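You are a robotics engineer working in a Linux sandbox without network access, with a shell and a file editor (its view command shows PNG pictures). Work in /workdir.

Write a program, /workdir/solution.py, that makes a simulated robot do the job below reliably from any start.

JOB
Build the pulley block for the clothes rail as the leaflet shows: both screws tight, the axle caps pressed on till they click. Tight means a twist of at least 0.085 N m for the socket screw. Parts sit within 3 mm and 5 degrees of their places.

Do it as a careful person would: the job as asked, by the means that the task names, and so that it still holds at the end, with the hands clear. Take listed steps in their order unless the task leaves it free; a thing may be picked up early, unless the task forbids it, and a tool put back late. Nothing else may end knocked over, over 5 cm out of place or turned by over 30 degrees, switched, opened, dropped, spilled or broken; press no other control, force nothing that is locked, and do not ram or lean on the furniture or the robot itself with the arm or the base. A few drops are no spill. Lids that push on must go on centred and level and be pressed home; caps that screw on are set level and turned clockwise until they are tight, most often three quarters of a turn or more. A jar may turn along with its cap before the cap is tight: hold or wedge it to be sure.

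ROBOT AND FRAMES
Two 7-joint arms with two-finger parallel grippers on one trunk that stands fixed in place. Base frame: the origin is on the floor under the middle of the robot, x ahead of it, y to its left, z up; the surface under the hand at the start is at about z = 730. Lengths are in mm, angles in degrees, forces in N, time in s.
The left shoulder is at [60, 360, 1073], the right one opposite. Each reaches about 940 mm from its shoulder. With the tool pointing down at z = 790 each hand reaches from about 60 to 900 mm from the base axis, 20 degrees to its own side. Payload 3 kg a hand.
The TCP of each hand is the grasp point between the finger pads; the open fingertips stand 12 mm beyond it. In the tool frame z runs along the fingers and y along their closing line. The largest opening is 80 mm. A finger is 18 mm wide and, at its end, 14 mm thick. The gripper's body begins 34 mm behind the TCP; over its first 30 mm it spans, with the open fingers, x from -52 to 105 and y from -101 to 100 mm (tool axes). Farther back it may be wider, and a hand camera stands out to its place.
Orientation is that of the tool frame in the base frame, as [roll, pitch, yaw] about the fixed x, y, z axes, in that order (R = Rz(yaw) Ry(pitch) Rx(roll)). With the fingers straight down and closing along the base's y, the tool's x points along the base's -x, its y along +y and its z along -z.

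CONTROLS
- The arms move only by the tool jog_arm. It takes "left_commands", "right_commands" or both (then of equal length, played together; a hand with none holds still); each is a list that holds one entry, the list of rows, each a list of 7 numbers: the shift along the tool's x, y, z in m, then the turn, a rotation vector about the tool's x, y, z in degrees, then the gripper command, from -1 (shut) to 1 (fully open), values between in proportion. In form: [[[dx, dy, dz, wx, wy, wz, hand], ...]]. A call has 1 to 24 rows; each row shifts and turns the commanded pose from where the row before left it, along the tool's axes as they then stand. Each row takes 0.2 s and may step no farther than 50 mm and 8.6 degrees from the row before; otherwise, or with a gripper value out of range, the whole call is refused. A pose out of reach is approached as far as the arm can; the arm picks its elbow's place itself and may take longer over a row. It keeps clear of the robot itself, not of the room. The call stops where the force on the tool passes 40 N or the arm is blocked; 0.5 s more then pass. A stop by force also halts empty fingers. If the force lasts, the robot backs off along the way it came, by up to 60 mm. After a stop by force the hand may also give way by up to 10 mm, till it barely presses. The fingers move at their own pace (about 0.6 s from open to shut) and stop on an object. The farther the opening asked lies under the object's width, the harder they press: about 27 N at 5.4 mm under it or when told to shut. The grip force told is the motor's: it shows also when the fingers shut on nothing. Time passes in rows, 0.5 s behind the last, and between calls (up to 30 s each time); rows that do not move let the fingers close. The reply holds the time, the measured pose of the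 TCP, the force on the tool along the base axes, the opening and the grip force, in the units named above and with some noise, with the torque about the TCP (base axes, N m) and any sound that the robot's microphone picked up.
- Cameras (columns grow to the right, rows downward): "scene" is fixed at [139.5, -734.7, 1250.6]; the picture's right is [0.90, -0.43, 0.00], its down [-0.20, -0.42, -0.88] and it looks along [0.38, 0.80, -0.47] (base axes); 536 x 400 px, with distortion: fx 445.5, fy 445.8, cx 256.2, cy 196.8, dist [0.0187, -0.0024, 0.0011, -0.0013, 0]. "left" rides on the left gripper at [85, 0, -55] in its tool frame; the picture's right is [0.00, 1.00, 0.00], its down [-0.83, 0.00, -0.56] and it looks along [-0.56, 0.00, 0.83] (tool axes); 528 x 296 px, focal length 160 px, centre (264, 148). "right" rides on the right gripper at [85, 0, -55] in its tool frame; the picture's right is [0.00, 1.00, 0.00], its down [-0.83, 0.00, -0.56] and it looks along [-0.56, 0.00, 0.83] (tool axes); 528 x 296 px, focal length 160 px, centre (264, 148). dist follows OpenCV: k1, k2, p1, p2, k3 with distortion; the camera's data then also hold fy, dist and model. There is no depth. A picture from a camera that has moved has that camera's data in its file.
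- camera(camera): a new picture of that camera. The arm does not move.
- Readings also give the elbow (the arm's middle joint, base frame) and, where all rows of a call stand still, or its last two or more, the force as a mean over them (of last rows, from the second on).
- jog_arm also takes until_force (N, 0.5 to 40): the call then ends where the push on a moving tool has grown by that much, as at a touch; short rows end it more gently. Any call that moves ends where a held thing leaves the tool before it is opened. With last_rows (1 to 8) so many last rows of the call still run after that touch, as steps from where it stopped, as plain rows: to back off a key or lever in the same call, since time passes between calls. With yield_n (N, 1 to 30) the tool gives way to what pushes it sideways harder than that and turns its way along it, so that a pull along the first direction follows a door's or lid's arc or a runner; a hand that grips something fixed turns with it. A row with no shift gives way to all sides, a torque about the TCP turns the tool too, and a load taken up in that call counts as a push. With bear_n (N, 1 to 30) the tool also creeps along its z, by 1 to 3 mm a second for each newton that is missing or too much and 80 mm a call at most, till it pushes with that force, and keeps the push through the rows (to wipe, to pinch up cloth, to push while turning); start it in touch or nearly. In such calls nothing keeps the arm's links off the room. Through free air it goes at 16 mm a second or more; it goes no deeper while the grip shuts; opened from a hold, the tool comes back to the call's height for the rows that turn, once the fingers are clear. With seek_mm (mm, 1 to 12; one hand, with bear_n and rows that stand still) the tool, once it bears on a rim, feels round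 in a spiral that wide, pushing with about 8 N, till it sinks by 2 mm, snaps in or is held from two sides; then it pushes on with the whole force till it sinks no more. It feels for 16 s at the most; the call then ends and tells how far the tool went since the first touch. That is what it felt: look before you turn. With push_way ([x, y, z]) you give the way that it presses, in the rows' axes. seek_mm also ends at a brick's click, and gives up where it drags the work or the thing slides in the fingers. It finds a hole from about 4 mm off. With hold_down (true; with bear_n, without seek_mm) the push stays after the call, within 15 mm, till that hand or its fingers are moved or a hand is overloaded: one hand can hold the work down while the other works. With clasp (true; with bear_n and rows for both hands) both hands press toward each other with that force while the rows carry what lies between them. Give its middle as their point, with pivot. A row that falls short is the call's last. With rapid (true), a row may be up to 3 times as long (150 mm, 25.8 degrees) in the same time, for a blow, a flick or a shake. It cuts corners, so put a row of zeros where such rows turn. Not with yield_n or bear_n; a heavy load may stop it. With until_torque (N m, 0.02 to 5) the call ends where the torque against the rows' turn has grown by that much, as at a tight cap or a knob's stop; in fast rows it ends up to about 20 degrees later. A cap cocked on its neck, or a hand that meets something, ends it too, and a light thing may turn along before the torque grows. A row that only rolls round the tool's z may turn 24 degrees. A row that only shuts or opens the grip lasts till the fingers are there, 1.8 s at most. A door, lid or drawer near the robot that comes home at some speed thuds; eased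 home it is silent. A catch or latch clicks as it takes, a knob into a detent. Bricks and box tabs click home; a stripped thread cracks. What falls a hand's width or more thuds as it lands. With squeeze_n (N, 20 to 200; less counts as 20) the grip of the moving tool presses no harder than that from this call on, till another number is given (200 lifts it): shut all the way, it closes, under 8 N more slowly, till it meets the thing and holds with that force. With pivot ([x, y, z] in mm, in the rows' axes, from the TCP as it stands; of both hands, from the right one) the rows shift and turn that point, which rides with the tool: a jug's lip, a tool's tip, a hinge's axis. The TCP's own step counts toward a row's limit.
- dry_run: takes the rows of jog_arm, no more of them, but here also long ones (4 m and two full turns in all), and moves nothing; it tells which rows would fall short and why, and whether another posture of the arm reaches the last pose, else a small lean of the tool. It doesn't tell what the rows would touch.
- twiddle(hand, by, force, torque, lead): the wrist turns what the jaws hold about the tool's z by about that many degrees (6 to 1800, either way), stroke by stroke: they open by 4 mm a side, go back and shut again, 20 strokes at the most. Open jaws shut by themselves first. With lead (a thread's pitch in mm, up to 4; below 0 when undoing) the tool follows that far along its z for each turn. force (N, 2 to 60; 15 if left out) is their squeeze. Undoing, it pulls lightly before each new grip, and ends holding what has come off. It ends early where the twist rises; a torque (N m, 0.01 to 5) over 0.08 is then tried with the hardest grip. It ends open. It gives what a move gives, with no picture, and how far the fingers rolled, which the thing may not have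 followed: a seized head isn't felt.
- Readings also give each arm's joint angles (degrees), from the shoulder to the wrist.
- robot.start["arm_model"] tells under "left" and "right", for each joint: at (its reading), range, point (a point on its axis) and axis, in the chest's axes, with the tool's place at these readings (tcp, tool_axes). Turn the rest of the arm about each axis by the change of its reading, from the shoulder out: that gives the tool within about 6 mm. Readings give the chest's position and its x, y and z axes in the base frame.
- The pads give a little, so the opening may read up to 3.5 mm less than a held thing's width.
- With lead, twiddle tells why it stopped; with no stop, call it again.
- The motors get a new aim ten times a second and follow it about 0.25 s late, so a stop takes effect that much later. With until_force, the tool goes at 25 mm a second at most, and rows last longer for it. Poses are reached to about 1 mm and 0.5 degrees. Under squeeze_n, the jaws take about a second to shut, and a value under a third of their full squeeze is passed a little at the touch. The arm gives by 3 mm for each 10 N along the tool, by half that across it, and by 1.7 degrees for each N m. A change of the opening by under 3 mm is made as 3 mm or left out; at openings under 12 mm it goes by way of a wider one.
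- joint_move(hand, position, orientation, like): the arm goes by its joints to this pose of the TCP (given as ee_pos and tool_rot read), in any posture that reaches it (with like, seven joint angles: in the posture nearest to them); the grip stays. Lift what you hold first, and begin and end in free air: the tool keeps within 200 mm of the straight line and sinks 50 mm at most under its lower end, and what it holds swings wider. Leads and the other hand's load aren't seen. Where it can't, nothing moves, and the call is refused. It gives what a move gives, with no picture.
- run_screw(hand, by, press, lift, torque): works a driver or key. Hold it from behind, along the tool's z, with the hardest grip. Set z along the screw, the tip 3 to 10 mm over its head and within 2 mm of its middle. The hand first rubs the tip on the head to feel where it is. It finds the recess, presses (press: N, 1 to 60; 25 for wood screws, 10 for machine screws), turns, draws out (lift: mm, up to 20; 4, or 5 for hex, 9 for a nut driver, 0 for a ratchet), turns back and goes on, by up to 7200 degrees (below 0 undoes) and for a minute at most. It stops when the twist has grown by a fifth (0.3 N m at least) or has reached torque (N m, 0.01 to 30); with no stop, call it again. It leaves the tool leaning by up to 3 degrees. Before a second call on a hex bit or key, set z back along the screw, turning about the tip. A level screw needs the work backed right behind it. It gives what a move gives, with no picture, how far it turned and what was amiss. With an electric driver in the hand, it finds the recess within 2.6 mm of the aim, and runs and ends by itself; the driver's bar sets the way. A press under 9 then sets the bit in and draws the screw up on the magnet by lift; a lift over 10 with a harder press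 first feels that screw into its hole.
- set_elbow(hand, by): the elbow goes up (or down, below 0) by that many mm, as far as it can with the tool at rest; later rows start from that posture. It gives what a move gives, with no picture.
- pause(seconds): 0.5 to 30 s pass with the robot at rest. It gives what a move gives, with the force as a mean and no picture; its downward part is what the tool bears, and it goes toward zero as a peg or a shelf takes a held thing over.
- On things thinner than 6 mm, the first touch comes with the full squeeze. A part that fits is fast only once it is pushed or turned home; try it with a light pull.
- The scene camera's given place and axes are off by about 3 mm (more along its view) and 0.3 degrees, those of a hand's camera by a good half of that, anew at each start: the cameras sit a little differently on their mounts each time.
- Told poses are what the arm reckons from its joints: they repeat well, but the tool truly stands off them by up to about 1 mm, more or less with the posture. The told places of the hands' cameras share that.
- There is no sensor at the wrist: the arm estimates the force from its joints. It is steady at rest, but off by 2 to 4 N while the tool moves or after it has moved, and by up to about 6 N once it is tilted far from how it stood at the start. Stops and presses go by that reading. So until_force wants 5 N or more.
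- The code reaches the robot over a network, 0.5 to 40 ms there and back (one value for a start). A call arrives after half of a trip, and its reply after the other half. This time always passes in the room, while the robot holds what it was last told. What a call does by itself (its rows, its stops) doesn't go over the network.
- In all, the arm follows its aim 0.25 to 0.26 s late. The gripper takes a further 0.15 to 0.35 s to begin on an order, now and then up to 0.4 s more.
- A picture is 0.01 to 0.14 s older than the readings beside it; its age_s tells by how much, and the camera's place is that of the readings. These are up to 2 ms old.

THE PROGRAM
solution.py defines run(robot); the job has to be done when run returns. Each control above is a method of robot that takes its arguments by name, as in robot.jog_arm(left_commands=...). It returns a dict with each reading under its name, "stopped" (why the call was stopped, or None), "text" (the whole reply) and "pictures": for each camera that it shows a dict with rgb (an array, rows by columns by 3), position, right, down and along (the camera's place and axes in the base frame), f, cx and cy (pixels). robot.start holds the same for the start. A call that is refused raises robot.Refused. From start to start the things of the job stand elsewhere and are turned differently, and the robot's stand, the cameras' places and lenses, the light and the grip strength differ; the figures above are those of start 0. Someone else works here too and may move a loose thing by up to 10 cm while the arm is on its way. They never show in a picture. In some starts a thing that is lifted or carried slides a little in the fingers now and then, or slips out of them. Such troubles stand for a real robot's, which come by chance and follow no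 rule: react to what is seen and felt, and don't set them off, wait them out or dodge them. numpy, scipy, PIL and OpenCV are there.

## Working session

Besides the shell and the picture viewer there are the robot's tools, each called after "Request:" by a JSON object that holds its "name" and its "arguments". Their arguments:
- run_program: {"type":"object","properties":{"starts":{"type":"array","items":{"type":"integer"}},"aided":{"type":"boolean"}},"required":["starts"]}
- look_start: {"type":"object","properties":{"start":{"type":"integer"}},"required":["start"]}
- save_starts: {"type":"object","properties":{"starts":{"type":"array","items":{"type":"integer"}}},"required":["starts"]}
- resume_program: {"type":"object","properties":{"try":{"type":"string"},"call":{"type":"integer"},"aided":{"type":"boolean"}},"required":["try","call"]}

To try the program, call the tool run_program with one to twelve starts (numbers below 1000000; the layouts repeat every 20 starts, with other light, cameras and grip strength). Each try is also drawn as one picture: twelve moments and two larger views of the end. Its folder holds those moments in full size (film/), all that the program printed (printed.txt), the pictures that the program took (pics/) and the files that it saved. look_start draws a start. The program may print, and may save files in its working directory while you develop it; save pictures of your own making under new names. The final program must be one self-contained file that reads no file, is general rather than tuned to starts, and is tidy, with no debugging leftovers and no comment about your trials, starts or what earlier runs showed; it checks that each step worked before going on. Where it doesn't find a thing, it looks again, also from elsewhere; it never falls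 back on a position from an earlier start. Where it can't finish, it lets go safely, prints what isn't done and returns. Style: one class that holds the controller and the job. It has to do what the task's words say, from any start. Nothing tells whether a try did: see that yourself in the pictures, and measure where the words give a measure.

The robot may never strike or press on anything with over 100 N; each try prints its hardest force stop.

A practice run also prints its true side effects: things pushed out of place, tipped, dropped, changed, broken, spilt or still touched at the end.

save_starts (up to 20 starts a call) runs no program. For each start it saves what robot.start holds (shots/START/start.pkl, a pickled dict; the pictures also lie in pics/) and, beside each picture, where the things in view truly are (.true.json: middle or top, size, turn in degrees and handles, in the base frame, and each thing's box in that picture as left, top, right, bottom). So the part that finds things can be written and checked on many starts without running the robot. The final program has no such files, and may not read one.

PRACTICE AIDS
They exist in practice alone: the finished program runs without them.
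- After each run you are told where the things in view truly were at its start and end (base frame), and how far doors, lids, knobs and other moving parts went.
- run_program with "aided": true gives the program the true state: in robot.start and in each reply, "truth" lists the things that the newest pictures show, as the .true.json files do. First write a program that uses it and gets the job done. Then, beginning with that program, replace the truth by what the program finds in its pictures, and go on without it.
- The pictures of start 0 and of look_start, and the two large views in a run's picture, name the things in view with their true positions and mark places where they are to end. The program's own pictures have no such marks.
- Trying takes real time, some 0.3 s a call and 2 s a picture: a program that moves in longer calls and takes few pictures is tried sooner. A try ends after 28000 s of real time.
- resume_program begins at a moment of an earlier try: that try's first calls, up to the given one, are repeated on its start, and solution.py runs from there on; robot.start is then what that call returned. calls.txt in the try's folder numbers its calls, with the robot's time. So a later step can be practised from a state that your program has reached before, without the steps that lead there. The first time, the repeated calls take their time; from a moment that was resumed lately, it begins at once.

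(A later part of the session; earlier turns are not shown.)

Request:
{"name": "run_program", "arguments": {"starts": [180,181,182,183,184,185,186,187,188,189,190,191]}}

```text
start 180: the program ran to its end; ended at 719 s after 419 calls; force stops 0; side effects: none; picture: runs/027_start180/film.png
truly, at the start (base frame, mm): upper cheek middle [573.0, 1.0, 758.0], turned -90.0 degrees; axle middle [395.0, 165.0, 769.0], turned -90.0 degrees; flanged bush middle [277.0, 128.0, 751.0], turned 54.0 degrees; large sheave middle [606.0, 285.0, 749.0], turned -171.0 degrees; axle middle [450.0, 165.0, 769.0], turned -90.0 degrees; flanged bush middle [376.0, -12.0, 751.0], turned 100.0 degrees; small sheave middle [585.0, 192.0, 749.0], turned 137.0 degrees; hanging eye middle [471.0, 339.0, 741.0], turned -49.0 degrees; spacer middle [364.0, -314.0, 741.0], turned 142.0 degrees; axle cap middle [306.0, -115.0, 748.0], turned -177.0 degrees; socket screw middle [445.0, -165.0, 769.0], turned -90.0 degrees; axle cap middle [483.0, -209.0, 748.0], turned 33.0 degrees; socket screw middle [495.0, -165.0, 769.0], turned -90.0 degrees; hex screwdriver middle [540.0, -255.0, 815.0], turned -90.0 degrees; lower cheek middle [475.0, 1.0, 748.0], turned -90.0 degrees; pulley board middle [445.0, 0.0, 760.0], turned -90.0 degrees
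truly, at the end (base frame, mm): upper cheek middle [476.0, 1.0, 778.0], turned -91.0 degrees; axle middle [476.0, -26.0, 769.0], turned -90.0 degrees; flanged bush middle [476.0, -26.0, 763.0], turned 55.0 degrees; large sheave middle [476.0, 24.0, 763.0], turned 160.0 degrees; axle middle [476.0, 24.0, 769.0], turned -87.0 degrees; flanged bush middle [476.0, 24.0, 763.0], turned 100.0 degrees; small sheave middle [476.0, -26.0, 763.0], turned 93.0 degrees; hanging eye middle [475.0, 86.0, 761.0], turned -90.0 degrees; axle cap middle [476.0, -26.0, 791.0], turned -178.0 degrees; socket screw middle [476.0, -66.0, 767.0], turned 86.0 degrees; axle cap middle [476.0, 24.0, 791.0], turned 36.0 degrees; socket screw middle [476.0, 70.0, 767.0], turned 84.0 degrees; hex screwdriver middle [539.0, -254.0, 815.0], turned -90.0 degrees
The pulley block is built.

start 181: the program ran to its end; ended at 785 s after 451 calls; force stops 0; side effects: none; picture: runs/027_start181/film.png
truly, at the start (base frame, mm): upper cheek middle [573.0, 1.0, 758.0], turned -90.0 degrees; axle middle [395.0, 165.0, 769.0], turned -90.0 degrees; flanged bush middle [376.0, 312.0, 739.0], turned 106.0 degrees; large sheave middle [607.0, 289.0, 749.0], turned -106.0 degrees; axle middle [450.0, 165.0, 769.0], turned -90.0 degrees; flanged bush middle [302.0, 29.0, 751.0], turned -95.0 degrees; small sheave middle [524.0, 324.0, 737.0], turned -62.0 degrees; hanging eye middle [304.0, 122.0, 753.0], turned -144.0 degrees; spacer middle [305.0, -99.0, 753.0], turned 123.0 degrees; axle cap middle [381.0, -210.0, 748.0], turned 69.0 degrees; socket screw middle [445.0, -165.0, 769.0], turned -90.0 degrees; axle cap middle [461.0, -346.0, 736.0], turned -120.0 degrees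; socket screw middle [495.0, -165.0, 769.0], turned -90.0 degrees; hex screwdriver middle [540.0, -255.0, 815.0], turned -90.0 degrees; pulley leaflet middle [771.0, -23.0, 863.0], turned -85.0 degrees; lower cheek middle [475.0, 1.0, 748.0], turned -90.0 degrees
truly, at the end (base frame, mm): upper cheek middle [475.0, 1.0, 778.0], turned -90.0 degrees; axle middle [475.0, -26.0, 769.0], turned -78.0 degrees; large sheave middle [475.0, 23.0, 763.0], turned -152.0 degrees; axle middle [475.0, 24.0, 769.0], turned -86.0 degrees; small sheave middle [475.0, -27.0, 763.0], turned -61.0 degrees; hanging eye middle [475.0, 85.0, 761.0], turned -90.0 degrees; spacer middle [475.0, -66.0, 761.0], turned 119.0 degrees; axle cap middle [475.0, -26.0, 791.0], turned 68.0 degrees; socket screw middle [474.0, -67.0, 767.0], turned 75.0 degrees; axle cap middle [475.0, 24.0, 791.0], turned -104.0 degrees; socket screw middle [475.0, 69.0, 767.0], turned 86.0 degrees; hex screwdriver middle [540.0, -253.0, 815.0], turned -90.0 degrees
The pulley block is built.

start 182: the program ran to its end; ended at 751 s after 434 calls; force stops 0; side effects: none; picture: runs/027_start182/film.png
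truly, at the start (base frame, mm): upper cheek middle [573.0, -49.0, 758.0], turned -90.0 degrees; axle middle [395.0, 115.0, 769.0], turned -90.0 degrees; flanged bush middle [274.0, 46.0, 751.0], turned -74.0 degrees; large sheave middle [568.0, 109.0, 749.0], turned 171.0 degrees; axle middle [450.0, 115.0, 769.0], turned -90.0 degrees; flanged bush middle [417.0, 182.0, 751.0], turned 142.0 degrees; small sheave middle [610.0, 182.0, 749.0], turned 125.0 degrees; hanging eye middle [297.0, -100.0, 753.0], turned 65.0 degrees; spacer middle [307.0, -291.0, 753.0], turned 124.0 degrees; axle cap middle [379.0, -403.0, 736.0], turned 23.0 degrees; socket screw middle [445.0, -215.0, 769.0], turned -90.0 degrees; axle cap middle [444.0, -391.0, 736.0], turned -114.0 degrees; socket screw middle [495.0, -215.0, 769.0], turned -90.0 degrees; hex screwdriver middle [540.0, -305.0, 815.0], turned -90.0 degrees; lower cheek middle [475.0, -49.0, 748.0], turned -90.0 degrees; pulley board middle [445.0, -50.0, 760.0], turned -90.0 degrees
truly, at the end (base frame, mm): upper cheek middle [475.0, -48.0, 778.0], turned -90.0 degrees; axle middle [475.0, -75.0, 769.0], turned -87.0 degrees; flanged bush middle [475.0, -25.0, 763.0], turned -67.0 degrees; large sheave middle [475.0, -25.0, 763.0], turned 156.0 degrees; axle middle [475.0, -25.0, 769.0], turned -81.0 degrees; flanged bush middle [475.0, -75.0, 763.0], turned 126.0 degrees; small sheave middle [475.0, -75.0, 763.0], turned 63.0 degrees; hanging eye middle [476.0, 36.0, 761.0], turned -90.0 degrees; spacer middle [474.0, -115.0, 761.0], turned 177.0 degrees; axle cap middle [475.0, -75.0, 791.0], turned 55.0 degrees; socket screw middle [474.0, -116.0, 767.0], turned 93.0 degrees; axle cap middle [475.0, -25.0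, 791.0], turned -99.0 degrees; socket screw middle [476.0, 20.0, 767.0], turned 68.0 degrees; hex screwdriver middle [540.0, -307.0, 815.0], turned -90.0 degrees
The pulley block is built.

start 183: the program ran to its end; ended at 726 s after 427 calls; force stops 0; side effects: none; picture: runs/027_start183/film.png
truly, at the start (base frame, mm): upper cheek middle [573.0, 51.0, 758.0], turned -90.0 degrees; axle middle [395.0, 215.0, 769.0], turned -90.0 degrees; flanged bush middle [452.0, 392.0, 739.0], turned -77.0 degrees; large sheave middle [512.0, 306.0, 749.0], turned -34.0 degrees; axle middle [450.0, 215.0, 769.0], turned -90.0 degrees; flanged bush middle [296.0, 228.0, 751.0], turned 62.0 degrees; small sheave middle [593.0, 310.0, 749.0], turned -176.0 degrees; hanging eye middle [318.0, -23.0, 753.0], turned -77.0 degrees; spacer middle [352.0, -117.0, 753.0], turned 75.0 degrees; axle cap middle [491.0, -159.0, 748.0], turned -12.0 degrees; socket screw middle [445.0, -115.0, 769.0], turned -90.0 degrees; axle cap middle [308.0, -237.0, 748.0], turned -119.0 degrees; socket screw middle [495.0, -115.0, 769.0], turned -90.0 degrees; hex screwdriver middle [540.0, -205.0, 815.0], turned -90.0 degrees; lower cheek middle [475.0, 51.0, 748.0], turned -90.0 degrees; pulley leaflet middle [783.0, 45.0, 863.0], turned -84.0 degrees
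truly, at the end (base frame, mm): upper cheek middle [475.0, 51.0, 778.0], turned -89.0 degrees; axle middle [476.0, 24.0, 769.0], turned -88.0 degrees; large sheave middle [475.0, 73.0, 763.0], turned -47.0 degrees; axle middle [475.0, 74.0, 769.0], turned -85.0 degrees; hanging eye middle [475.0, 135.0, 761.0], turned -89.0 degrees; spacer middle [475.0, -16.0, 761.0], turned 78.0 degrees; axle cap middle [475.0, 74.0, 791.0], turned -12.0 degrees; socket screw middle [476.0, -16.0, 767.0], turned 67.0 degrees; axle cap middle [476.0, 24.0, 791.0], turned -106.0 degrees; socket screw middle [475.0, 120.0, 767.0], turned 89.0 degrees; hex screwdriver middle [541.0, -206.0, 815.0], turned -90.0 degrees
The pulley block is built.

start 184: the program ran to its end; ended at 739 s after 424 calls; force stops 0; side effects: none; picture: runs/027_start184/film.png
truly, at the start (base frame, mm): upper cheek middle [673.0, -99.0, 758.0], turned -90.0 degrees; axle middle [495.0, 65.0, 769.0], turned -90.0 degrees; flanged bush middle [424.0, 128.0, 751.0], turned 23.0 degrees; large sheave middle [598.0, 224.0, 737.0], turned -99.0 degrees; axle middle [550.0, 65.0, 769.0], turned -90.0 degrees; flanged bush middle [372.0, -65.0, 751.0], turned 38.0 degrees; small sheave middle [660.0, 33.0, 749.0], turned -130.0 degrees; hanging eye middle [452.0, -93.0, 753.0], turned 34.0 degrees; spacer middle [539.0, 213.0, 740.0], turned 0.0 degrees; axle cap middle [426.0, -318.0, 748.0], turned -143.0 degrees; socket screw middle [545.0, -265.0, 769.0], turned -90.0 degrees; axle cap middle [431.0, -236.0, 748.0], turned 12.0 degrees; socket screw middle [595.0, -265.0, 769.0], turned -90.0 degrees; hex screwdriver middle [640.0, -355.0, 815.0], turned -90.0 degrees;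 lower cheek middle [575.0, -99.0, 748.0], turned -90.0 degrees; pulley board middle [545.0, -100.0, 760.0], turned -90.0 degrees
truly, at the end (base frame, mm): upper cheek middle [575.0, -99.0, 778.0], turned -90.0 degrees; axle middle [575.0, -126.0, 769.0], turned -92.0 degrees; flanged bush middle [575.0, -126.0, 763.0], turned 22.0 degrees; large sheave middle [576.0, -76.0, 763.0], turned -101.0 degrees; axle middle [575.0, -76.0, 769.0], turned -89.0 degrees; flanged bush middle [576.0, -76.0, 763.0], turned 36.0 degrees; small sheave middle [575.0, -126.0, 763.0], turned -131.0 degrees; hanging eye middle [576.0, -14.0, 761.0], turned -91.0 degrees; spacer middle [574.0, -166.0, 761.0], turned -173.0 degrees; axle cap middle [575.0, -76.0, 791.0], turned -140.0 degrees; socket screw middle [574.0, -166.0, 767.0], turned 71.0 degrees; axle cap middle [575.0, -126.0, 791.0], turned 12.0 degrees; socket screw middle [576.0, -30.0, 767.0], turned 58.0 degrees; hex screwdriver middle [640.0, -355.0, 815.0], turned -90.0 degrees
The pulley block is built.

start 185: the program ran to its end; ended at 757 s after 430 calls; force stops 0; side effects: none; picture: runs/027_start185/film.png
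truly, at the start (base frame, mm): upper cheek middle [723.0, 51.0, 758.0], turned -90.0 degrees; axle middle [545.0, 215.0, 769.0], turned -90.0 degrees; flanged bush middle [441.0, 158.0, 751.0], turned -95.0 degrees; large sheave middle [697.0, 346.0, 747.0], turned 101.0 degrees; axle middle [600.0, 215.0, 769.0], turned -90.0 degrees; flanged bush middle [501.0, 369.0, 739.0], turned 2.0 degrees; small sheave middle [738.0, 181.0, 749.0], turned -108.0 degrees; hanging eye middle [607.0, -209.0, 753.0], turned 155.0 degrees; spacer middle [453.0, 286.0, 753.0], turned 47.0 degrees; axle cap middle [489.0, -233.0, 748.0], turned -86.0 degrees; socket screw middle [595.0, -115.0, 769.0], turned -90.0 degrees; axle cap middle [433.0, -18.0, 748.0], turned 48.0 degrees; socket screw middle [645.0, -115.0, 769.0], turned -90.0 degrees; hex screwdriver middle [690.0, -205.0, 815.0], turned -90.0 degrees; pulley board middle [595.0, 50.0, 760.0], turned -90.0 degrees; lower cheek middle [625.0, 51.0, 748.0], turned -90.0 degrees
truly, at the end (base frame, mm): upper cheek middle [625.0, 51.0, 778.0], turned -90.0 degrees; axle middle [625.0, 24.0, 769.0], turned -101.0 degrees; large sheave middle [626.0, 73.0, 763.0], turned 28.0 degrees; axle middle [626.0, 74.0, 769.0], turned -85.0 degrees; small sheave middle [625.0, 23.0, 763.0], turned -69.0 degrees; hanging eye middle [626.0, 135.0, 761.0], turned -90.0 degrees; spacer middle [624.0, -16.0, 761.0], turned 40.0 degrees; axle cap middle [626.0, 74.0, 791.0], turned -87.0 degrees; socket screw middle [625.0, -16.0, 767.0], turned 70.0 degrees; axle cap middle [625.0, 24.0, 791.0], turned 49.0 degrees; socket screw middle [626.0, 120.0, 767.0], turned 79.0 degrees
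The pulley block is built.

start 186: the program crashed; ended at 802 s after 408 calls; force stops 0; side effects: none; picture: runs/027_start186/film.png
truly, at the start (base frame, mm): upper cheek middle [623.0, 1.0, 758.0], turned -90.0 degrees; axle middle [445.0, 165.0, 769.0], turned -90.0 degrees; flanged bush middle [451.0, 84.0, 751.0], turned -167.0 degrees; large sheave middle [576.0, 271.0, 749.0], turned 47.0 degrees; axle middle [500.0, 165.0, 769.0], turned -90.0 degrees; flanged bush middle [462.0, 263.0, 751.0], turned -100.0 degrees; small sheave middle [666.0, 297.0, 747.0], turned 106.0 degrees; hanging eye middle [372.0, 62.0, 753.0], turned 139.0 degrees; spacer middle [332.0, -218.0, 753.0], turned 157.0 degrees; axle cap middle [400.0, -217.0, 748.0], turned 50.0 degrees; socket screw middle [495.0, -165.0, 769.0], turned -90.0 degrees; axle cap middle [352.0, -65.0, 748.0], turned -16.0 degrees; socket screw middle [545.0, -165.0, 769.0], turned -90.0 degrees; hex screwdriver middle [590.0, -255.0, 815.0], turned -90.0 degrees; pulley leaflet middle [818.0, -15.0, 863.0], turned -94.0 degrees; lower cheek middle [525.0, 1.0, 748.0], turned -90.0 degrees
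truly, at the end (base frame, mm): upper cheek middle [358.0, 57.0, 748.0], turned -176.0 degrees; axle middle [525.0, -26.0, 769.0], turned -79.0 degrees; large sheave middle [524.0, 24.0, 763.0], turned 112.0 degrees; axle middle [525.0, 24.0, 769.0], turned -78.0 degrees; flanged bush middle [525.0, -26.0, 763.0], turned -86.0 degrees; small sheave middle [524.0, -26.0, 763.0], turned 114.0 degrees; hanging eye middle [526.0, 86.0, 761.0], turned -90.0 degrees; spacer middle [524.0, -65.0, 761.0], turned 167.0 degrees; axle cap middle [400.0, -217.0, 748.0], turned 50.0 degrees; socket screw middle [495.0, -165.0, 769.0], turned -90.0 degrees; axle cap middle [352.0, -65.0, 748.0], turned -16.0 degrees; socket screw middle [545.0, -165.0, 769.0], turned -90.0 degrees; hex screwdriver middle [590.0, -255.0, 815.0], turned -90.0 degrees; pulley leaflet middle [818.0, -15.0, 863.0], turned -94.0 degrees; lower cheek middle [525.0, 2.0, 748.0], turned -90.0 degrees; pulley board middle [495.0, 0.0, 760.0], turned -90.0 degrees
Trying to fit the upper cheek: the upper cheek slipped from the fingers
Trying to fit the upper cheek: the upper cheek slipped from the fingers
Trying to fit the upper cheek: the upper cheek does not go into its seat
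Trying to fit the upper cheek: the upper cheek does not go into its seat
Traceback (most recent call last):
  File "solution.py", line 1365, in run
    PulleyBuilder(robot).build()
    ~~~~~~~~~~~~~~~~~~~~~~~~~~^^
  File "solution.py", line 678, in build
    while steps and self.persist(*steps[0]):
                    ~~~~~~~~~~~~^^^^^^^^^^^
  File "solution.py", line 689, in persist
    step(*arguments)
    ~~~~^^^^^^^^^^^^
  File "solution.py", line 724, in cover
    self.fit(UPPER_CHEEK, COVER_SEAT)
    ~~~~~~~~^^^^^^^^^^^^^^^^^^^^^^^^^
  File "solution.py", line 713, in fit
    if self.fetch(thing, seat):
       ~~~~~~~~~~^^^^^^^^^^^^^
  File "solution.py", line 729, in fetch
    views = self.find(thing)
  File "solution.py", line 1203, in find
    fits.append(self.inspect(thing, lead.middle))
                ~~~~~~~~~~~~^^^^^^^^^^^^^^^^^^^^
  File "solution.py", line 1227, in inspect
    fits.append(recognise(views, body, point, terrain, 10 if axis is None else 4, axis))
                ~~~~~~~~~^^^^^^^^^^^^^^^^^^^^^^^^^^^^^^^^^^^^^^^^^^^^^^^^^^^^^^^^^^^^^^
  File "solution.py", line 313, in recognise
    fit = settle_on_edges(views, body, place, [3, 3, 3, 8, 8, 8], terrain)
  File "solution.py", line 269, in settle_on_edges
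    change = fit_edges([(view, body) for view in views],
  File "solution.py", line 237, in fit_edges
    colours = sample(view.image, edges.spots[:, None] + edges.normals[:, None] * offsets[:, None])
  File "solution.py", line 125, in sample
    values = cv2.remap(image, flat, None, cv2.INTER_LINEAR, borderMode=cv2.BORDER_CONSTANT)
cv2.error: OpenCV(4.12.0) /io/opencv/modules/imgproc/src/imgwarp.cpp:1703: error: (-215:Assertion failed) !_map1.empty() in function 'remap'

start 187: the program ran to its end; ended at 749 s after 428 calls; force stops 0; side effects: none; picture: runs/027_start187/film.png
truly, at the start (base frame, mm): upper cheek middle [623.0, -49.0, 758.0], turned -90.0 degrees; axle middle [445.0, 115.0, 769.0], turned -90.0 degrees; flanged bush middle [358.0, 173.0, 751.0], turned 95.0 degrees; large sheave middle [587.0, 283.0, 737.0], turned 52.0 degrees; axle middle [500.0, 115.0, 769.0], turned -90.0 degrees; flanged bush middle [349.0, 93.0, 751.0], turned 91.0 degrees; small sheave middle [552.0, 115.0, 749.0], turned 18.0 degrees; hanging eye middle [387.0, 274.0, 741.0], turned 53.0 degrees; spacer middle [537.0, -282.0, 753.0], turned -38.0 degrees; axle cap middle [458.0, -120.0, 748.0], turned -139.0 degrees; socket screw middle [495.0, -215.0, 769.0], turned -90.0 degrees; axle cap middle [410.0, -155.0, 748.0], turned 44.0 degrees; socket screw middle [545.0, -215.0, 769.0], turned -90.0 degrees; hex screwdriver middle [590.0, -305.0, 815.0], turned -90.0 degrees; pulley leaflet middle [828.0, -156.0, 863.0], turned -95.0 degrees; lower cheek middle [525.0, -49.0, 748.0], turned -90.0 degrees
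truly, at the end (base frame, mm): upper cheek middle [526.0, -49.0, 778.0], turned -90.0 degrees; axle middle [525.0, -76.0, 769.0], turned -92.0 degrees; large sheave middle [526.0, -26.0, 763.0], turned 52.0 degrees; axle middle [526.0, -26.0, 769.0], turned -84.0 degrees; flanged bush middle [526.0, -26.0, 763.0], turned 36.0 degrees; small sheave middle [525.0, -77.0, 763.0], turned -27.0 degrees; hanging eye middle [526.0, 35.0, 761.0], turned -90.0 degrees; axle cap middle [526.0, -26.0, 791.0], turned -124.0 degrees; axle cap middle [525.0, -76.0, 791.0], turned 42.0 degrees; hex screwdriver middle [590.0, -307.0, 815.0], turned -90.0 degrees
Trying to fit the flanged bush: the flanged bush slipped from the fingers
The pulley block is built.

start 188: the program ran to its end; ended at 742 s after 432 calls; force stops 0; side effects: none; picture: runs/027_start188/film.png
truly, at the start (base frame, mm): upper cheek middle [623.0, 1.0, 758.0], turned -90.0 degrees; axle middle [445.0, 165.0, 769.0], turned -90.0 degrees; flanged bush middle [504.0, 330.0, 739.0], turned -61.0 degrees; large sheave middle [561.0, 166.0, 749.0], turned 93.0 degrees; axle middle [500.0, 165.0, 769.0], turned -90.0 degrees; flanged bush middle [532.0, 287.0, 751.0], turned 174.0 degrees; small sheave middle [672.0, 279.0, 749.0], turned 75.0 degrees; hanging eye middle [414.0, -226.0, 753.0], turned 85.0 degrees; spacer middle [364.0, -263.0, 753.0], turned -33.0 degrees; axle cap middle [343.0, -91.0, 748.0], turned -169.0 degrees; socket screw middle [495.0, -165.0, 769.0], turned -90.0 degrees; axle cap middle [462.0, -97.0, 748.0], turned -3.0 degrees; socket screw middle [545.0, -165.0, 769.0], turned -90.0 degrees; hex screwdriver middle [590.0, -255.0, 815.0],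 turned -90.0 degrees; pulley leaflet middle [831.0, -4.0, 863.0], turned -87.0 degrees; lower cheek middle [525.0, 1.0, 748.0], turned -90.0 degrees
truly, at the end (base frame, mm): upper cheek middle [525.0, 1.0, 778.0], turned -91.0 degrees; axle middle [525.0, -26.0, 769.0], turned -101.0 degrees; flanged bush middle [525.0, -26.0, 763.0], turned -62.0 degrees; large sheave middle [525.0, 24.0, 763.0], turned 92.0 degrees; axle middle [525.0, 24.0, 769.0], turned -89.0 degrees; flanged bush middle [525.0, 24.0, 763.0], turned 173.0 degrees; small sheave middle [525.0, -27.0, 763.0], turned 14.0 degrees; hanging eye middle [527.0, 85.0, 761.0], turned -91.0 degrees; spacer middle [524.0, -67.0, 761.0], turned 8.0 degrees; axle cap middle [524.0, -26.0, 792.0], turned -170.0 degrees; socket screw middle [524.0, -66.0, 767.0], turned 59.0 degrees; axle cap middle [525.0, 24.0, 791.0], turned 13.0 degrees; socket screw middle [526.0, 70.0, 767.0], turned 69.0 degrees; hex screwdriver middle [590.0, -255.0, 815.0], turned -90.0 degrees
The pulley block is built.

start 189: the program ran to its end; ended at 812 s after 476 calls; force stops 0; side effects: none; picture: runs/027_start189/film.png
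truly, at the start (base frame, mm): upper cheek middle [673.0, -99.0, 758.0], turned -90.0 degrees; axle middle [495.0, 65.0, 769.0], turned -90.0 degrees; flanged bush middle [405.0, 24.0, 751.0], turned -113.0 degrees; large sheave middle [637.0, 220.0, 737.0], turned -78.0 degrees; axle middle [550.0, 65.0, 769.0], turned -90.0 degrees; flanged bush middle [485.0, 24.0, 751.0], turned -46.0 degrees; small sheave middle [667.0, 145.0, 749.0], turned -3.0 degrees; hanging eye middle [484.0, -274.0, 753.0], turned 38.0 degrees; spacer middle [412.0, -311.0, 753.0], turned 46.0 degrees; axle cap middle [451.0, -426.0, 736.0], turned 18.0 degrees; socket screw middle [545.0, -265.0, 769.0], turned -90.0 degrees; axle cap middle [380.0, -142.0, 748.0], turned -10.0 degrees; socket screw middle [595.0, -265.0, 769.0], turned -90.0 degrees; hex screwdriver middle [640.0, -355.0, 815.0], turned -90.0 degrees; lower cheek middle [575.0, -99.0, 748.0], turned -90.0 degrees; pulley board middle [545.0, -100.0, 760.0], turned -90.0 degrees
truly, at the end (base frame, mm): upper cheek middle [574.0, -99.0, 778.0], turned -91.0 degrees; axle middle [574.0, -126.0, 769.0], turned -87.0 degrees; flanged bush middle [574.0, -126.0, 763.0], turned -114.0 degrees; large sheave middle [575.0, -75.0, 763.0], turned -80.0 degrees; axle middle [575.0, -76.0, 769.0], turned -92.0 degrees; flanged bush middle [575.0, -76.0, 763.0], turned -47.0 degrees; small sheave middle [574.0, -126.0, 763.0], turned -4.0 degrees; hanging eye middle [576.0, -14.0, 761.0], turned -91.0 degrees; spacer middle [574.0, -166.0, 761.0], turned 51.0 degrees; axle cap middle [574.0, -76.0, 792.0], turned -113.0 degrees; socket screw middle [574.0, -166.0, 767.0], turned 83.0 degrees; axle cap middle [574.0, -126.0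, 791.0], turned -12.0 degrees; socket screw middle [576.0, -30.0, 767.0], turned 83.0 degrees; hex screwdriver middle [639.0, -354.0, 815.0], turned -90.0 degrees
The pulley block is built.

start 190: the program ran to its end; ended at 770 s after 446 calls; force stops 0; side effects: none; picture: runs/027_start190/film.png
truly, at the start (base frame, mm): upper cheek middle [723.0, -99.0, 758.0], turned -90.0 degrees; axle middle [545.0, 65.0, 769.0], turned -90.0 degrees; flanged bush middle [484.0, 70.0, 751.0], turned 48.0 degrees; large sheave middle [736.0, 140.0, 749.0], turned 104.0 degrees; axle middle [600.0, 65.0, 769.0], turned -90.0 degrees; flanged bush middle [484.0, 183.0, 751.0], turned -170.0 degrees; small sheave middle [650.0, 238.0, 737.0], turned 59.0 degrees; hanging eye middle [575.0, -223.0, 753.0], turned 14.0 degrees; spacer middle [538.0, -105.0, 753.0], turned 152.0 degrees; axle cap middle [556.0, -279.0, 748.0], turned 111.0 degrees; socket screw middle [595.0, -265.0, 769.0], turned -90.0 degrees; axle cap middle [618.0, -449.0, 736.0], turned -1.0 degrees; socket screw middle [645.0, -265.0, 769.0], turned -90.0 degrees; hex screwdriver middle [690.0, -355.0, 815.0], turned -90.0 degrees; lower cheek middle [625.0, -99.0, 748.0], turned -90.0 degrees; pulley board middle [595.0, -100.0, 760.0], turned -90.0 degrees
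truly, at the end (base frame, mm): upper cheek middle [625.0, -99.0, 778.0], turned -91.0 degrees; axle middle [625.0, -126.0, 769.0], turned -88.0 degrees; flanged bush middle [625.0, -76.0, 763.0], turned 47.0 degrees; large sheave middle [625.0, -76.0, 763.0], turned 58.0 degrees; axle middle [625.0, -76.0, 769.0], turned -88.0 degrees; flanged bush middle [625.0, -126.0, 763.0], turned -173.0 degrees; small sheave middle [625.0, -126.0, 763.0], turned 58.0 degrees; hanging eye middle [626.0, -15.0, 761.0], turned -91.0 degrees; spacer middle [624.0, -167.0, 761.0], turned 164.0 degrees; axle cap middle [625.0, -126.0, 791.0], turned 125.0 degrees; socket screw middle [624.0, -166.0, 767.0], turned 94.0 degrees; axle cap middle [625.0, -76.0, 791.0], turned 14.0 degrees; socket screw middle [626.0, -30.0, 767.0], turned 92.0 degrees; hex screwdriver middle [691.0, -354.0, 815.0], turned -90.0 degrees
The pulley block is built.

start 191: the program ran to its end; ended at 763 s after 437 calls; force stops 0; side effects: none; picture: runs/027_start191/film.png
truly, at the start (base frame, mm): upper cheek middle [673.0, 1.0, 758.0], turned -90.0 degrees; axle middle [495.0, 165.0, 769.0], turned -90.0 degrees; flanged bush middle [390.0, 37.0, 751.0], turned -90.0 degrees; large sheave middle [641.0, 312.0, 744.0], turned -142.0 degrees; axle middle [550.0, 165.0, 769.0], turned -90.0 degrees; flanged bush middle [402.0, 160.0, 751.0], turned -24.0 degrees; small sheave middle [686.0, 226.0, 749.0], turned 158.0 degrees; hanging eye middle [497.0, -45.0, 753.0], turned -40.0 degrees; spacer middle [438.0, -273.0, 753.0], turned 135.0 degrees; axle cap middle [522.0, 45.0, 748.0], turned 129.0 degrees; socket screw middle [545.0, -165.0, 769.0], turned -90.0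 degrees; axle cap middle [455.0, -137.0, 748.0], turned -125.0 degrees; socket screw middle [595.0, -165.0, 769.0], turned -90.0 degrees; hex screwdriver middle [640.0, -255.0, 815.0], turned -90.0 degrees; lower cheek middle [575.0, 1.0, 748.0], turned -90.0 degrees; pulley board middle [545.0, 0.0, 760.0], turned -90.0 degrees
truly, at the end (base frame, mm): upper cheek middle [575.0, 2.0, 778.0], turned -90.0 degrees; large sheave middle [575.0, 25.0, 763.0], turned 139.0 degrees; small sheave middle [575.0, -25.0, 763.0], turned 109.0 degrees; hanging eye middle [576.0, 86.0, 761.0], turned -91.0 degrees; spacer middle [574.0, -66.0, 761.0], turned 158.0 degrees; axle cap middle [575.0, -25.0, 791.0], turned 69.0 degrees; socket screw middle [574.0, -66.0, 767.0], turned 92.0 degrees; axle cap middle [575.0, 25.0, 792.0], turned -124.0 degrees; socket screw middle [576.0, 70.0, 767.0], turned 90.0 degrees; hex screwdriver middle [639.0, -256.0, 815.0], turned -90.0 degrees
The pulley block is built.
```

View /workdir/runs/027_start186/film.png

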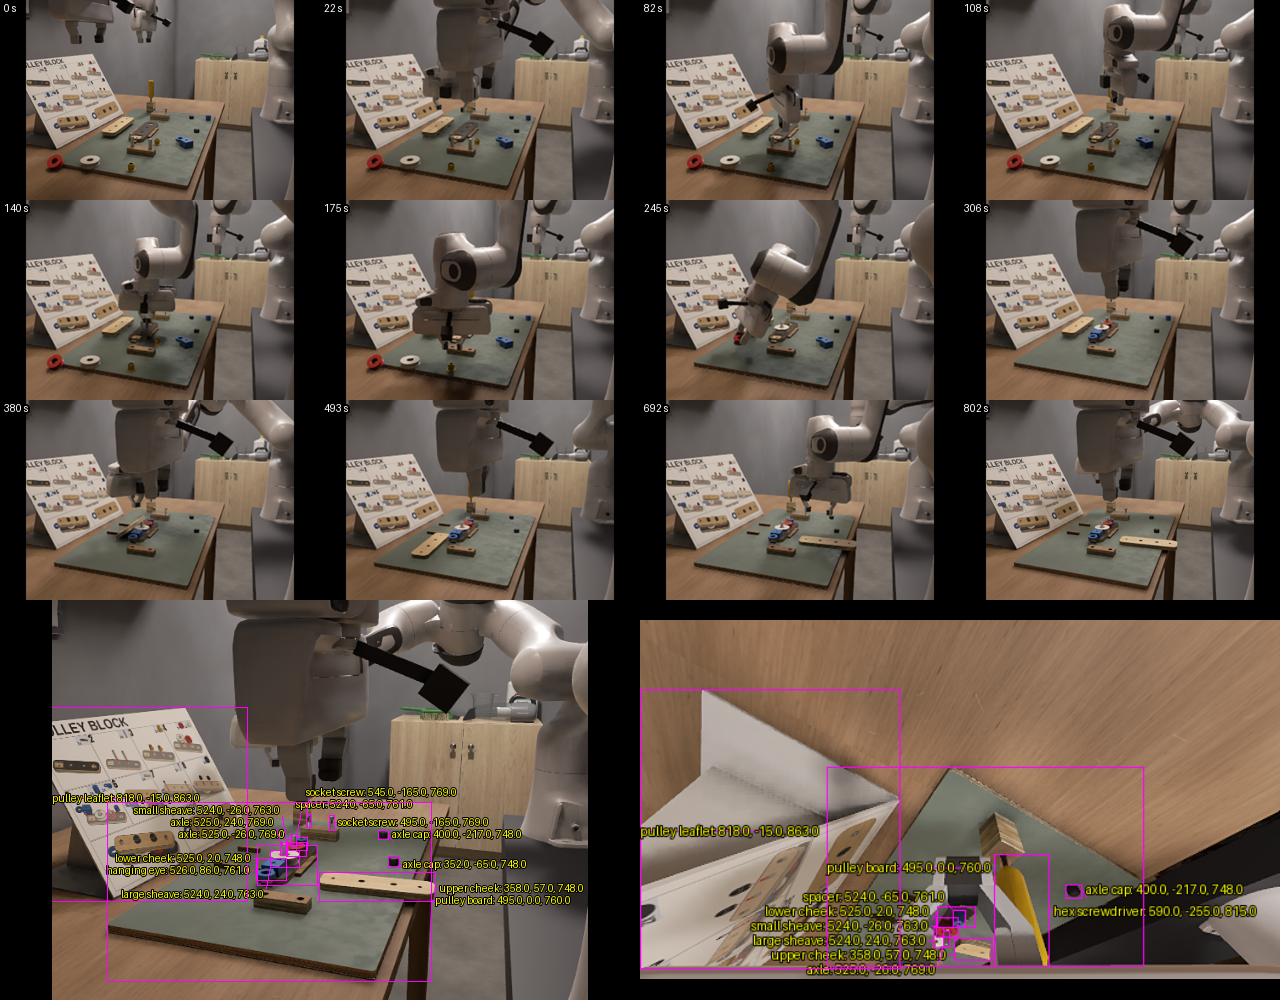

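```bash
cd /workdir; cd runs/027_start186; ls; ls pics | tail -50 | tr '\n' ' '; sed -n '225,410p' calls.txt | cut -c1-110 | awk 'NR%1==0' | head -60
```

```text
calls.txt
film
film.png
pics
printed.txt
solution.py
356_right.json 356_right.png 358_right.json 358_right.png 360_right.json 360_right.png 365_left.json 365_left.png 367_left.json 367_left.png 369_left.json 369_left.png 371_left.json 371_left.png 374_left.json 374_left.png 380_left.json 380_left.png 395_left.json 395_left.png 397_left.json 397_left.png 401_right.json 401_right.png 403_right.json 403_right.png 407_left.json 407_left.png 409_left.json 409_left.png 413_left.json 413_left.png 419_left.json 419_left.png 434_left.json 434_left.png 436_left.json 436_left.png 440_right.json 440_right.png 442_right.json 442_right.png 446_left.json 446_left.png 449_left.json 449_left.png 453_right.json 453_right.png 456_right.json 456_right.png 225 348.4 s camera
226 348.6 s dry_run
227 351.6 s jog_arm
228 351.6 s camera
229 353.7 s jog_arm
230 355.6 s jog_arm
231 356.5 s jog_arm
232 357.9 s jog_arm
233 359.1 s jog_arm
234 360.7 s jog_arm
235 360.7 s camera
236 363.7 s jog_arm
237 363.7 s camera
238 377.2 s jog_arm
239 377.2 s camera
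240 380.2 s jog_arm
241 380.2 s camera
242 387.8 s jog_arm
243 390.0 s jog_arm
244 394.3 s jog_arm
245 395.3 s jog_arm
246 399.7 s jog_arm
247 403.9 s jog_arm
248 404.0 s camera
249 407.4 s jog_arm
250 407.4 s camera
251 414.1 s jog_arm
252 417.2 s jog_arm
253 421.6 s jog_arm
254 422.5 s jog_arm
255 424.3 s jog_arm
256 424.3 s camera
257 427.7 s jog_arm
258 427.7 s camera
259 432.3 s dry_run
260 435.5 s jog_arm
261 435.5 s camera
262 437.9 s jog_arm
263 439.7 s jog_arm
264 440.9 s jog_arm
265 443.2 s jog_arm
266 444.0 s jog_arm
267 445.6 s jog_arm
268 445.6 s camera
269 448.6 s jog_arm
270 448.6 s camera
271 468.1 s jog_arm
272 468.2 s camera
273 471.6 s jog_arm
274 471.6 s camera
275 477.2 s jog_arm
276 479.9 s jog_arm
277 480.0 s camera
278 482.2 s jog_arm
279 482.2 s camera
280 484.7 s jog_arm
281 484.7 s camera
282 485.5 s jog_arm
283 488.4 s jog_arm
284 490.8 s jog_arm
```

```bash
cd /workdir/runs/027_start186; python3 - <<'E'
import glob,cv2,numpy as np,json
fs=sorted(glob.glob('pics/*.png'))
fs=[f for f in fs if int(f[5:8])>=225 and 'scene' not in f]
print(len(fs),[f[5:8] for f in fs])
ims=[]
for f in fs[:30]:
    im=cv2.imread(f)[40:296,84:444].copy(); cv2.putText(im,f[5:-4],(2,14),0,0.5,(0,255,255),1); ims.append(im)
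while len(ims)%5: ims.append(ims[0]*0)
cv2.imwrite('/workdir/a.png',np.vstack([np.hstack(ims[i:i+5]) for i in range(0,len(ims),5)]))
E
```

```text
62 ['227', '232', '234', '237', '242', '254', '257', '259', '262', '270', '272', '274', '277', '285', '287', '293', '296', '299', '306', '308', '311', '313', '316', '318', '320', '324', '327', '329', '333', '335', '338', '340', '343', '345', '347', '349', '354', '356', '358', '360', '365', '367', '369', '371', '374', '380', '395', '397', '401', '403', '407', '409', '413', '419', '434', '436', '440', '442', '446', '449', '453', '456']
```

View /workdir/a.png

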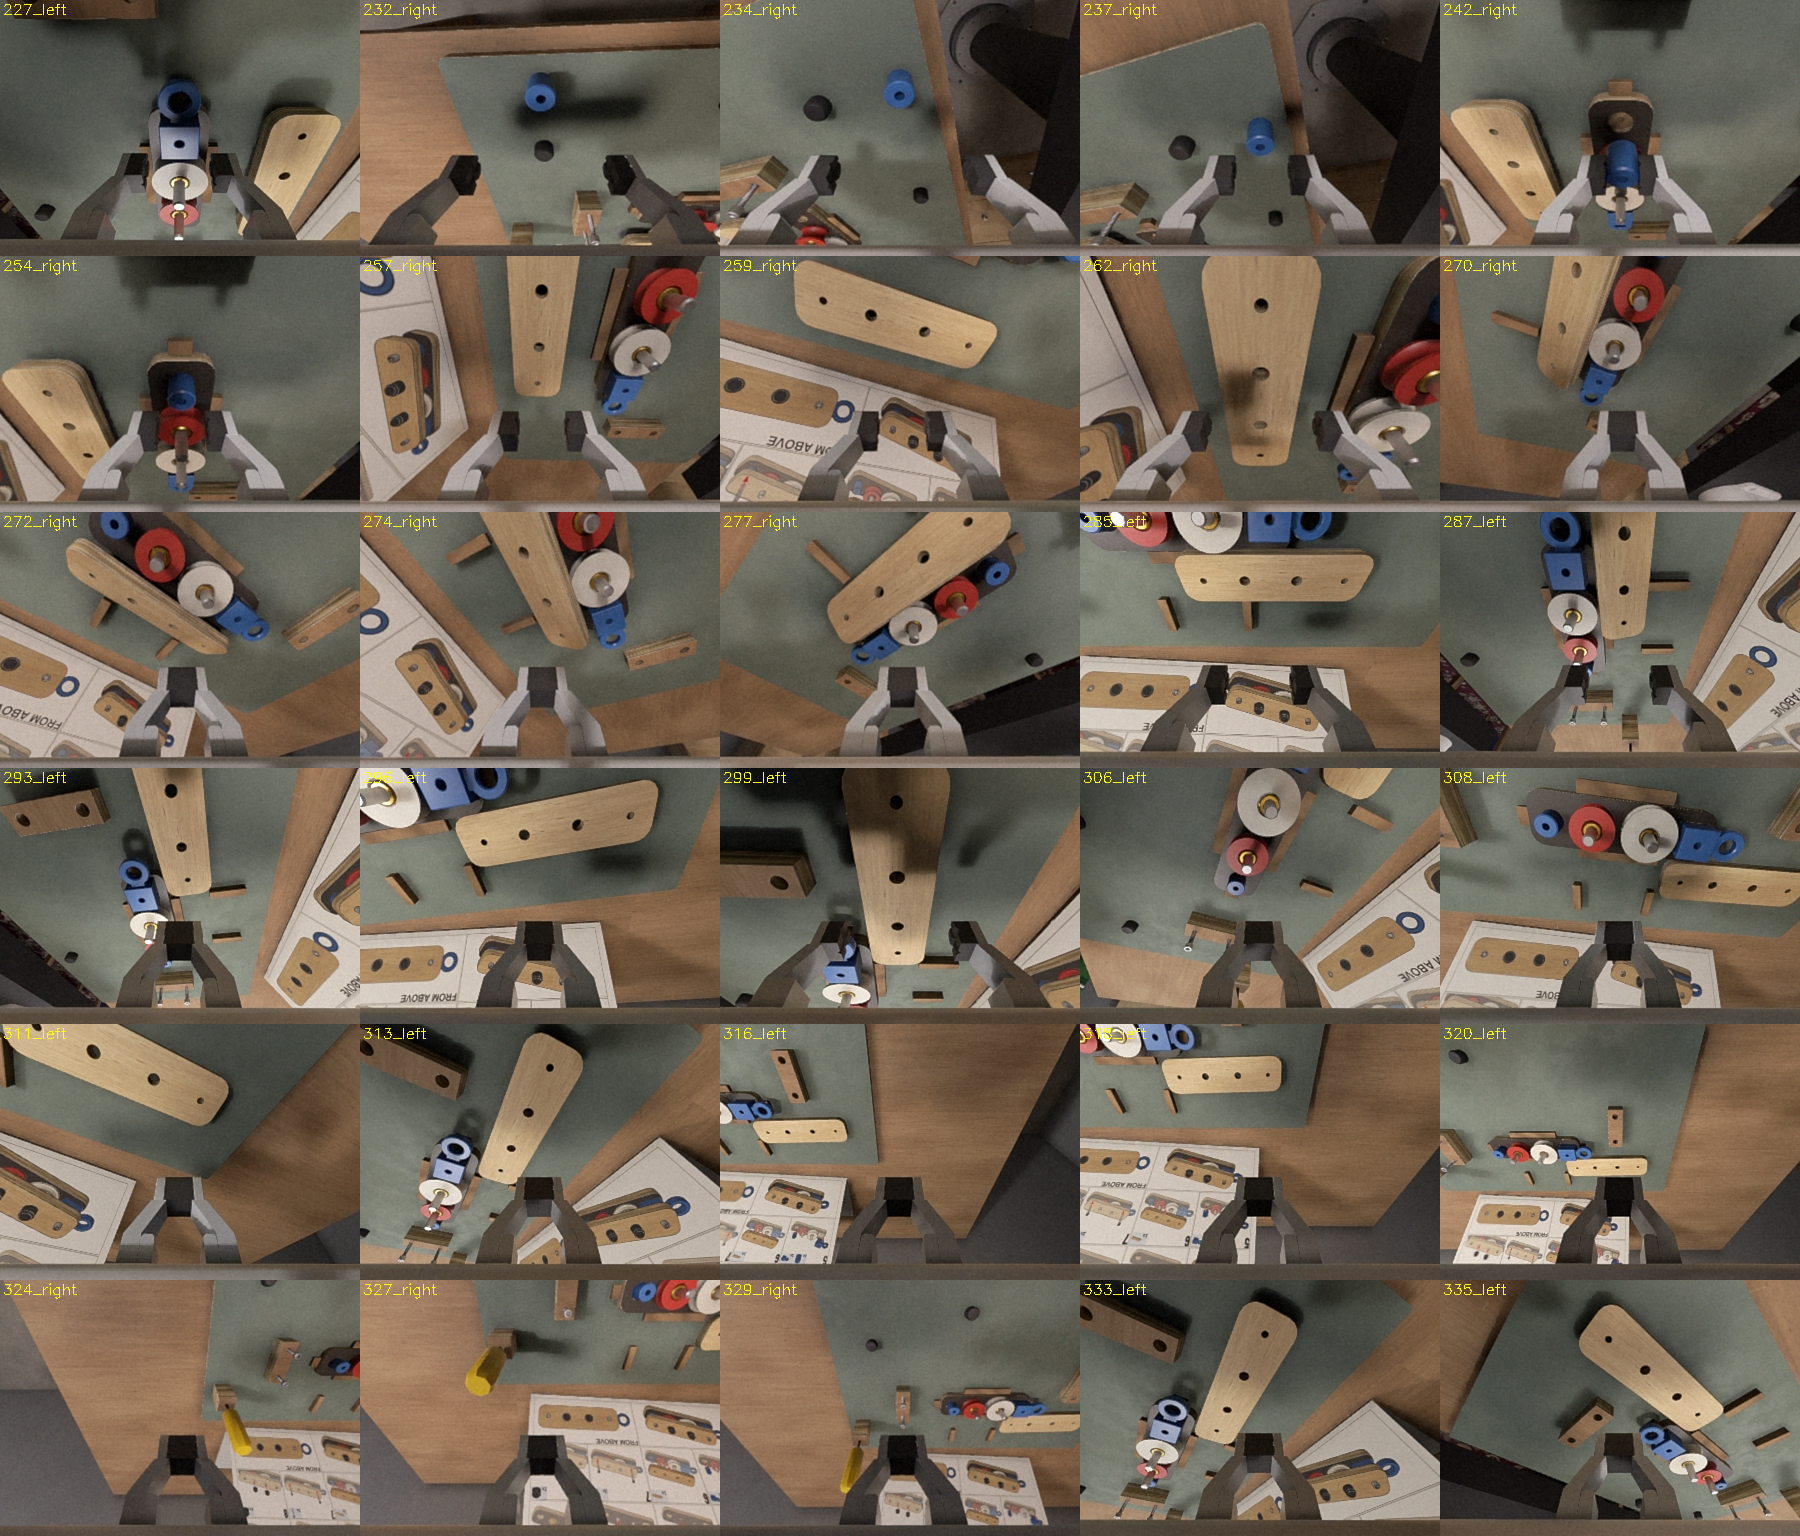

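```bash
cd /workdir/runs/027_start186; python3 - <<'E'
import glob,cv2,numpy as np,json
fs=sorted(glob.glob('pics/*.png'))
fs=[f for f in fs if int(f[5:8])>=338 and 'scene' not in f]
ims=[]
for f in fs[:30]:
    im=cv2.imread(f)[0:296,64:464].copy(); im=cv2.resize(im,None,fx=.75,fy=.75,interpolation=cv2.INTER_AREA); cv2.putText(im,f[5:-4],(2,14),0,0.5,(0,255,255),1); ims.append(im)
while len(ims)%5: ims.append(ims[0]*0)
cv2.imwrite('/workdir/a.png',np.vstack([np.hstack(ims[i:i+5]) for i in range(0,len(ims),5)]))
E
cat pics/311_left.json; cat /workdir/dev/rp.py
```

```text
{"position": [532.7, 168.4, 893.7], "right": [-0.4559, 0.89, 0.0043], "down": [0.7376, 0.3751, 0.5615], "along": [0.4981, 0.2592, -0.8275], "f": 160.1, "cx": 264.0, "cy": 148.0, "age_s": 0.02}from core import *
import pickle, time
from PIL import Image
np.set_printoptions(suppress=True, precision=1, linewidth=200)
BODY={b.name:b for b in (LOWER_CHEEK,UPPER_CHEEK,AXLE,SCREW,BUSH,LARGE_SHEAVE,SMALL_SHEAVE,SPACER,CAP,EYE,DRIVER)}
def pics(run):
    import glob,os
    fs=sorted((f for f in glob.glob(f'/workdir/runs/{run}/pics/*.png') if not os.path.basename(f).startswith('000_')),key=lambda f:(int(os.path.basename(f).split('_')[0]),f))
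    L=pickle.load(open(f'/workdir/runs/{run}/pics.pkl','rb'))
    if len(fs)!=len(L): print('pics mismatch',run,len(fs),len(L))
    return {p['n']:{**p,'run':run,'file':f} for p,f in zip(L,fs)}
def view(p,mount=None,colour=None):
    import glob
    shot={k:np.array(v) if isinstance(v,list) else v for k,v in p['shot'].items()}
    shot['rgb']=np.array(Image.open(p['file']).convert('RGB'))
    v=hand_view(shot,p['tool'],p['width'],p['mount'] if mount is None else mount,p['colour'] if colour is None else colour); v.rgb=shot['rgb']; v.tool=p['tool']; return v
def terrain(p,without=None):
    t=np.full((1100,1400),TABLE,np.float32); stamp(t,FIXTURES,p['frame'])
    for n,pl in p['things']:
        if pl is not None and not (without is not None and np.linalg.norm(pl[:3,3]-without[1][:3,3])<4 and n==without[0]): stamp(t,BODY[n],pl)
    return t
def overlay(V,items,k=3,gamma=.7):
    im=cv2.resize(V.rgb,None,fx=k,fy=k,interpolation=cv2.INTER_CUBIC); im=(255*(im/255.)**gamma).astype(np.uint8)
    for body,T in items:
        e=drawn_edges(V,body,np.linalg.inv(V.camera)@T)
        for u in (e.spots+.5)*k-.5:
            if 0<=u[0]<im.shape[1] and 0<=u[1]<im.shape[0]: cv2.circle(im,tuple(np.round(u*16).astype(int)),10,(255,0,255),-1,cv2.LINE_AA,4)
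    return im[::-1,::-1].copy()
def crop(V,items,c,k,h,w):
    im=overlay(V,items,k); u=pixels(V,carry(np.linalg.inv(V.camera),[c]))[0]; x,y=(528-u[0])*k,(296-u[1])*k
    return cv2.warpAffine(im,np.float32([[1,0,w/2-x],[0,1,h/2-y]]),(w,h))
```

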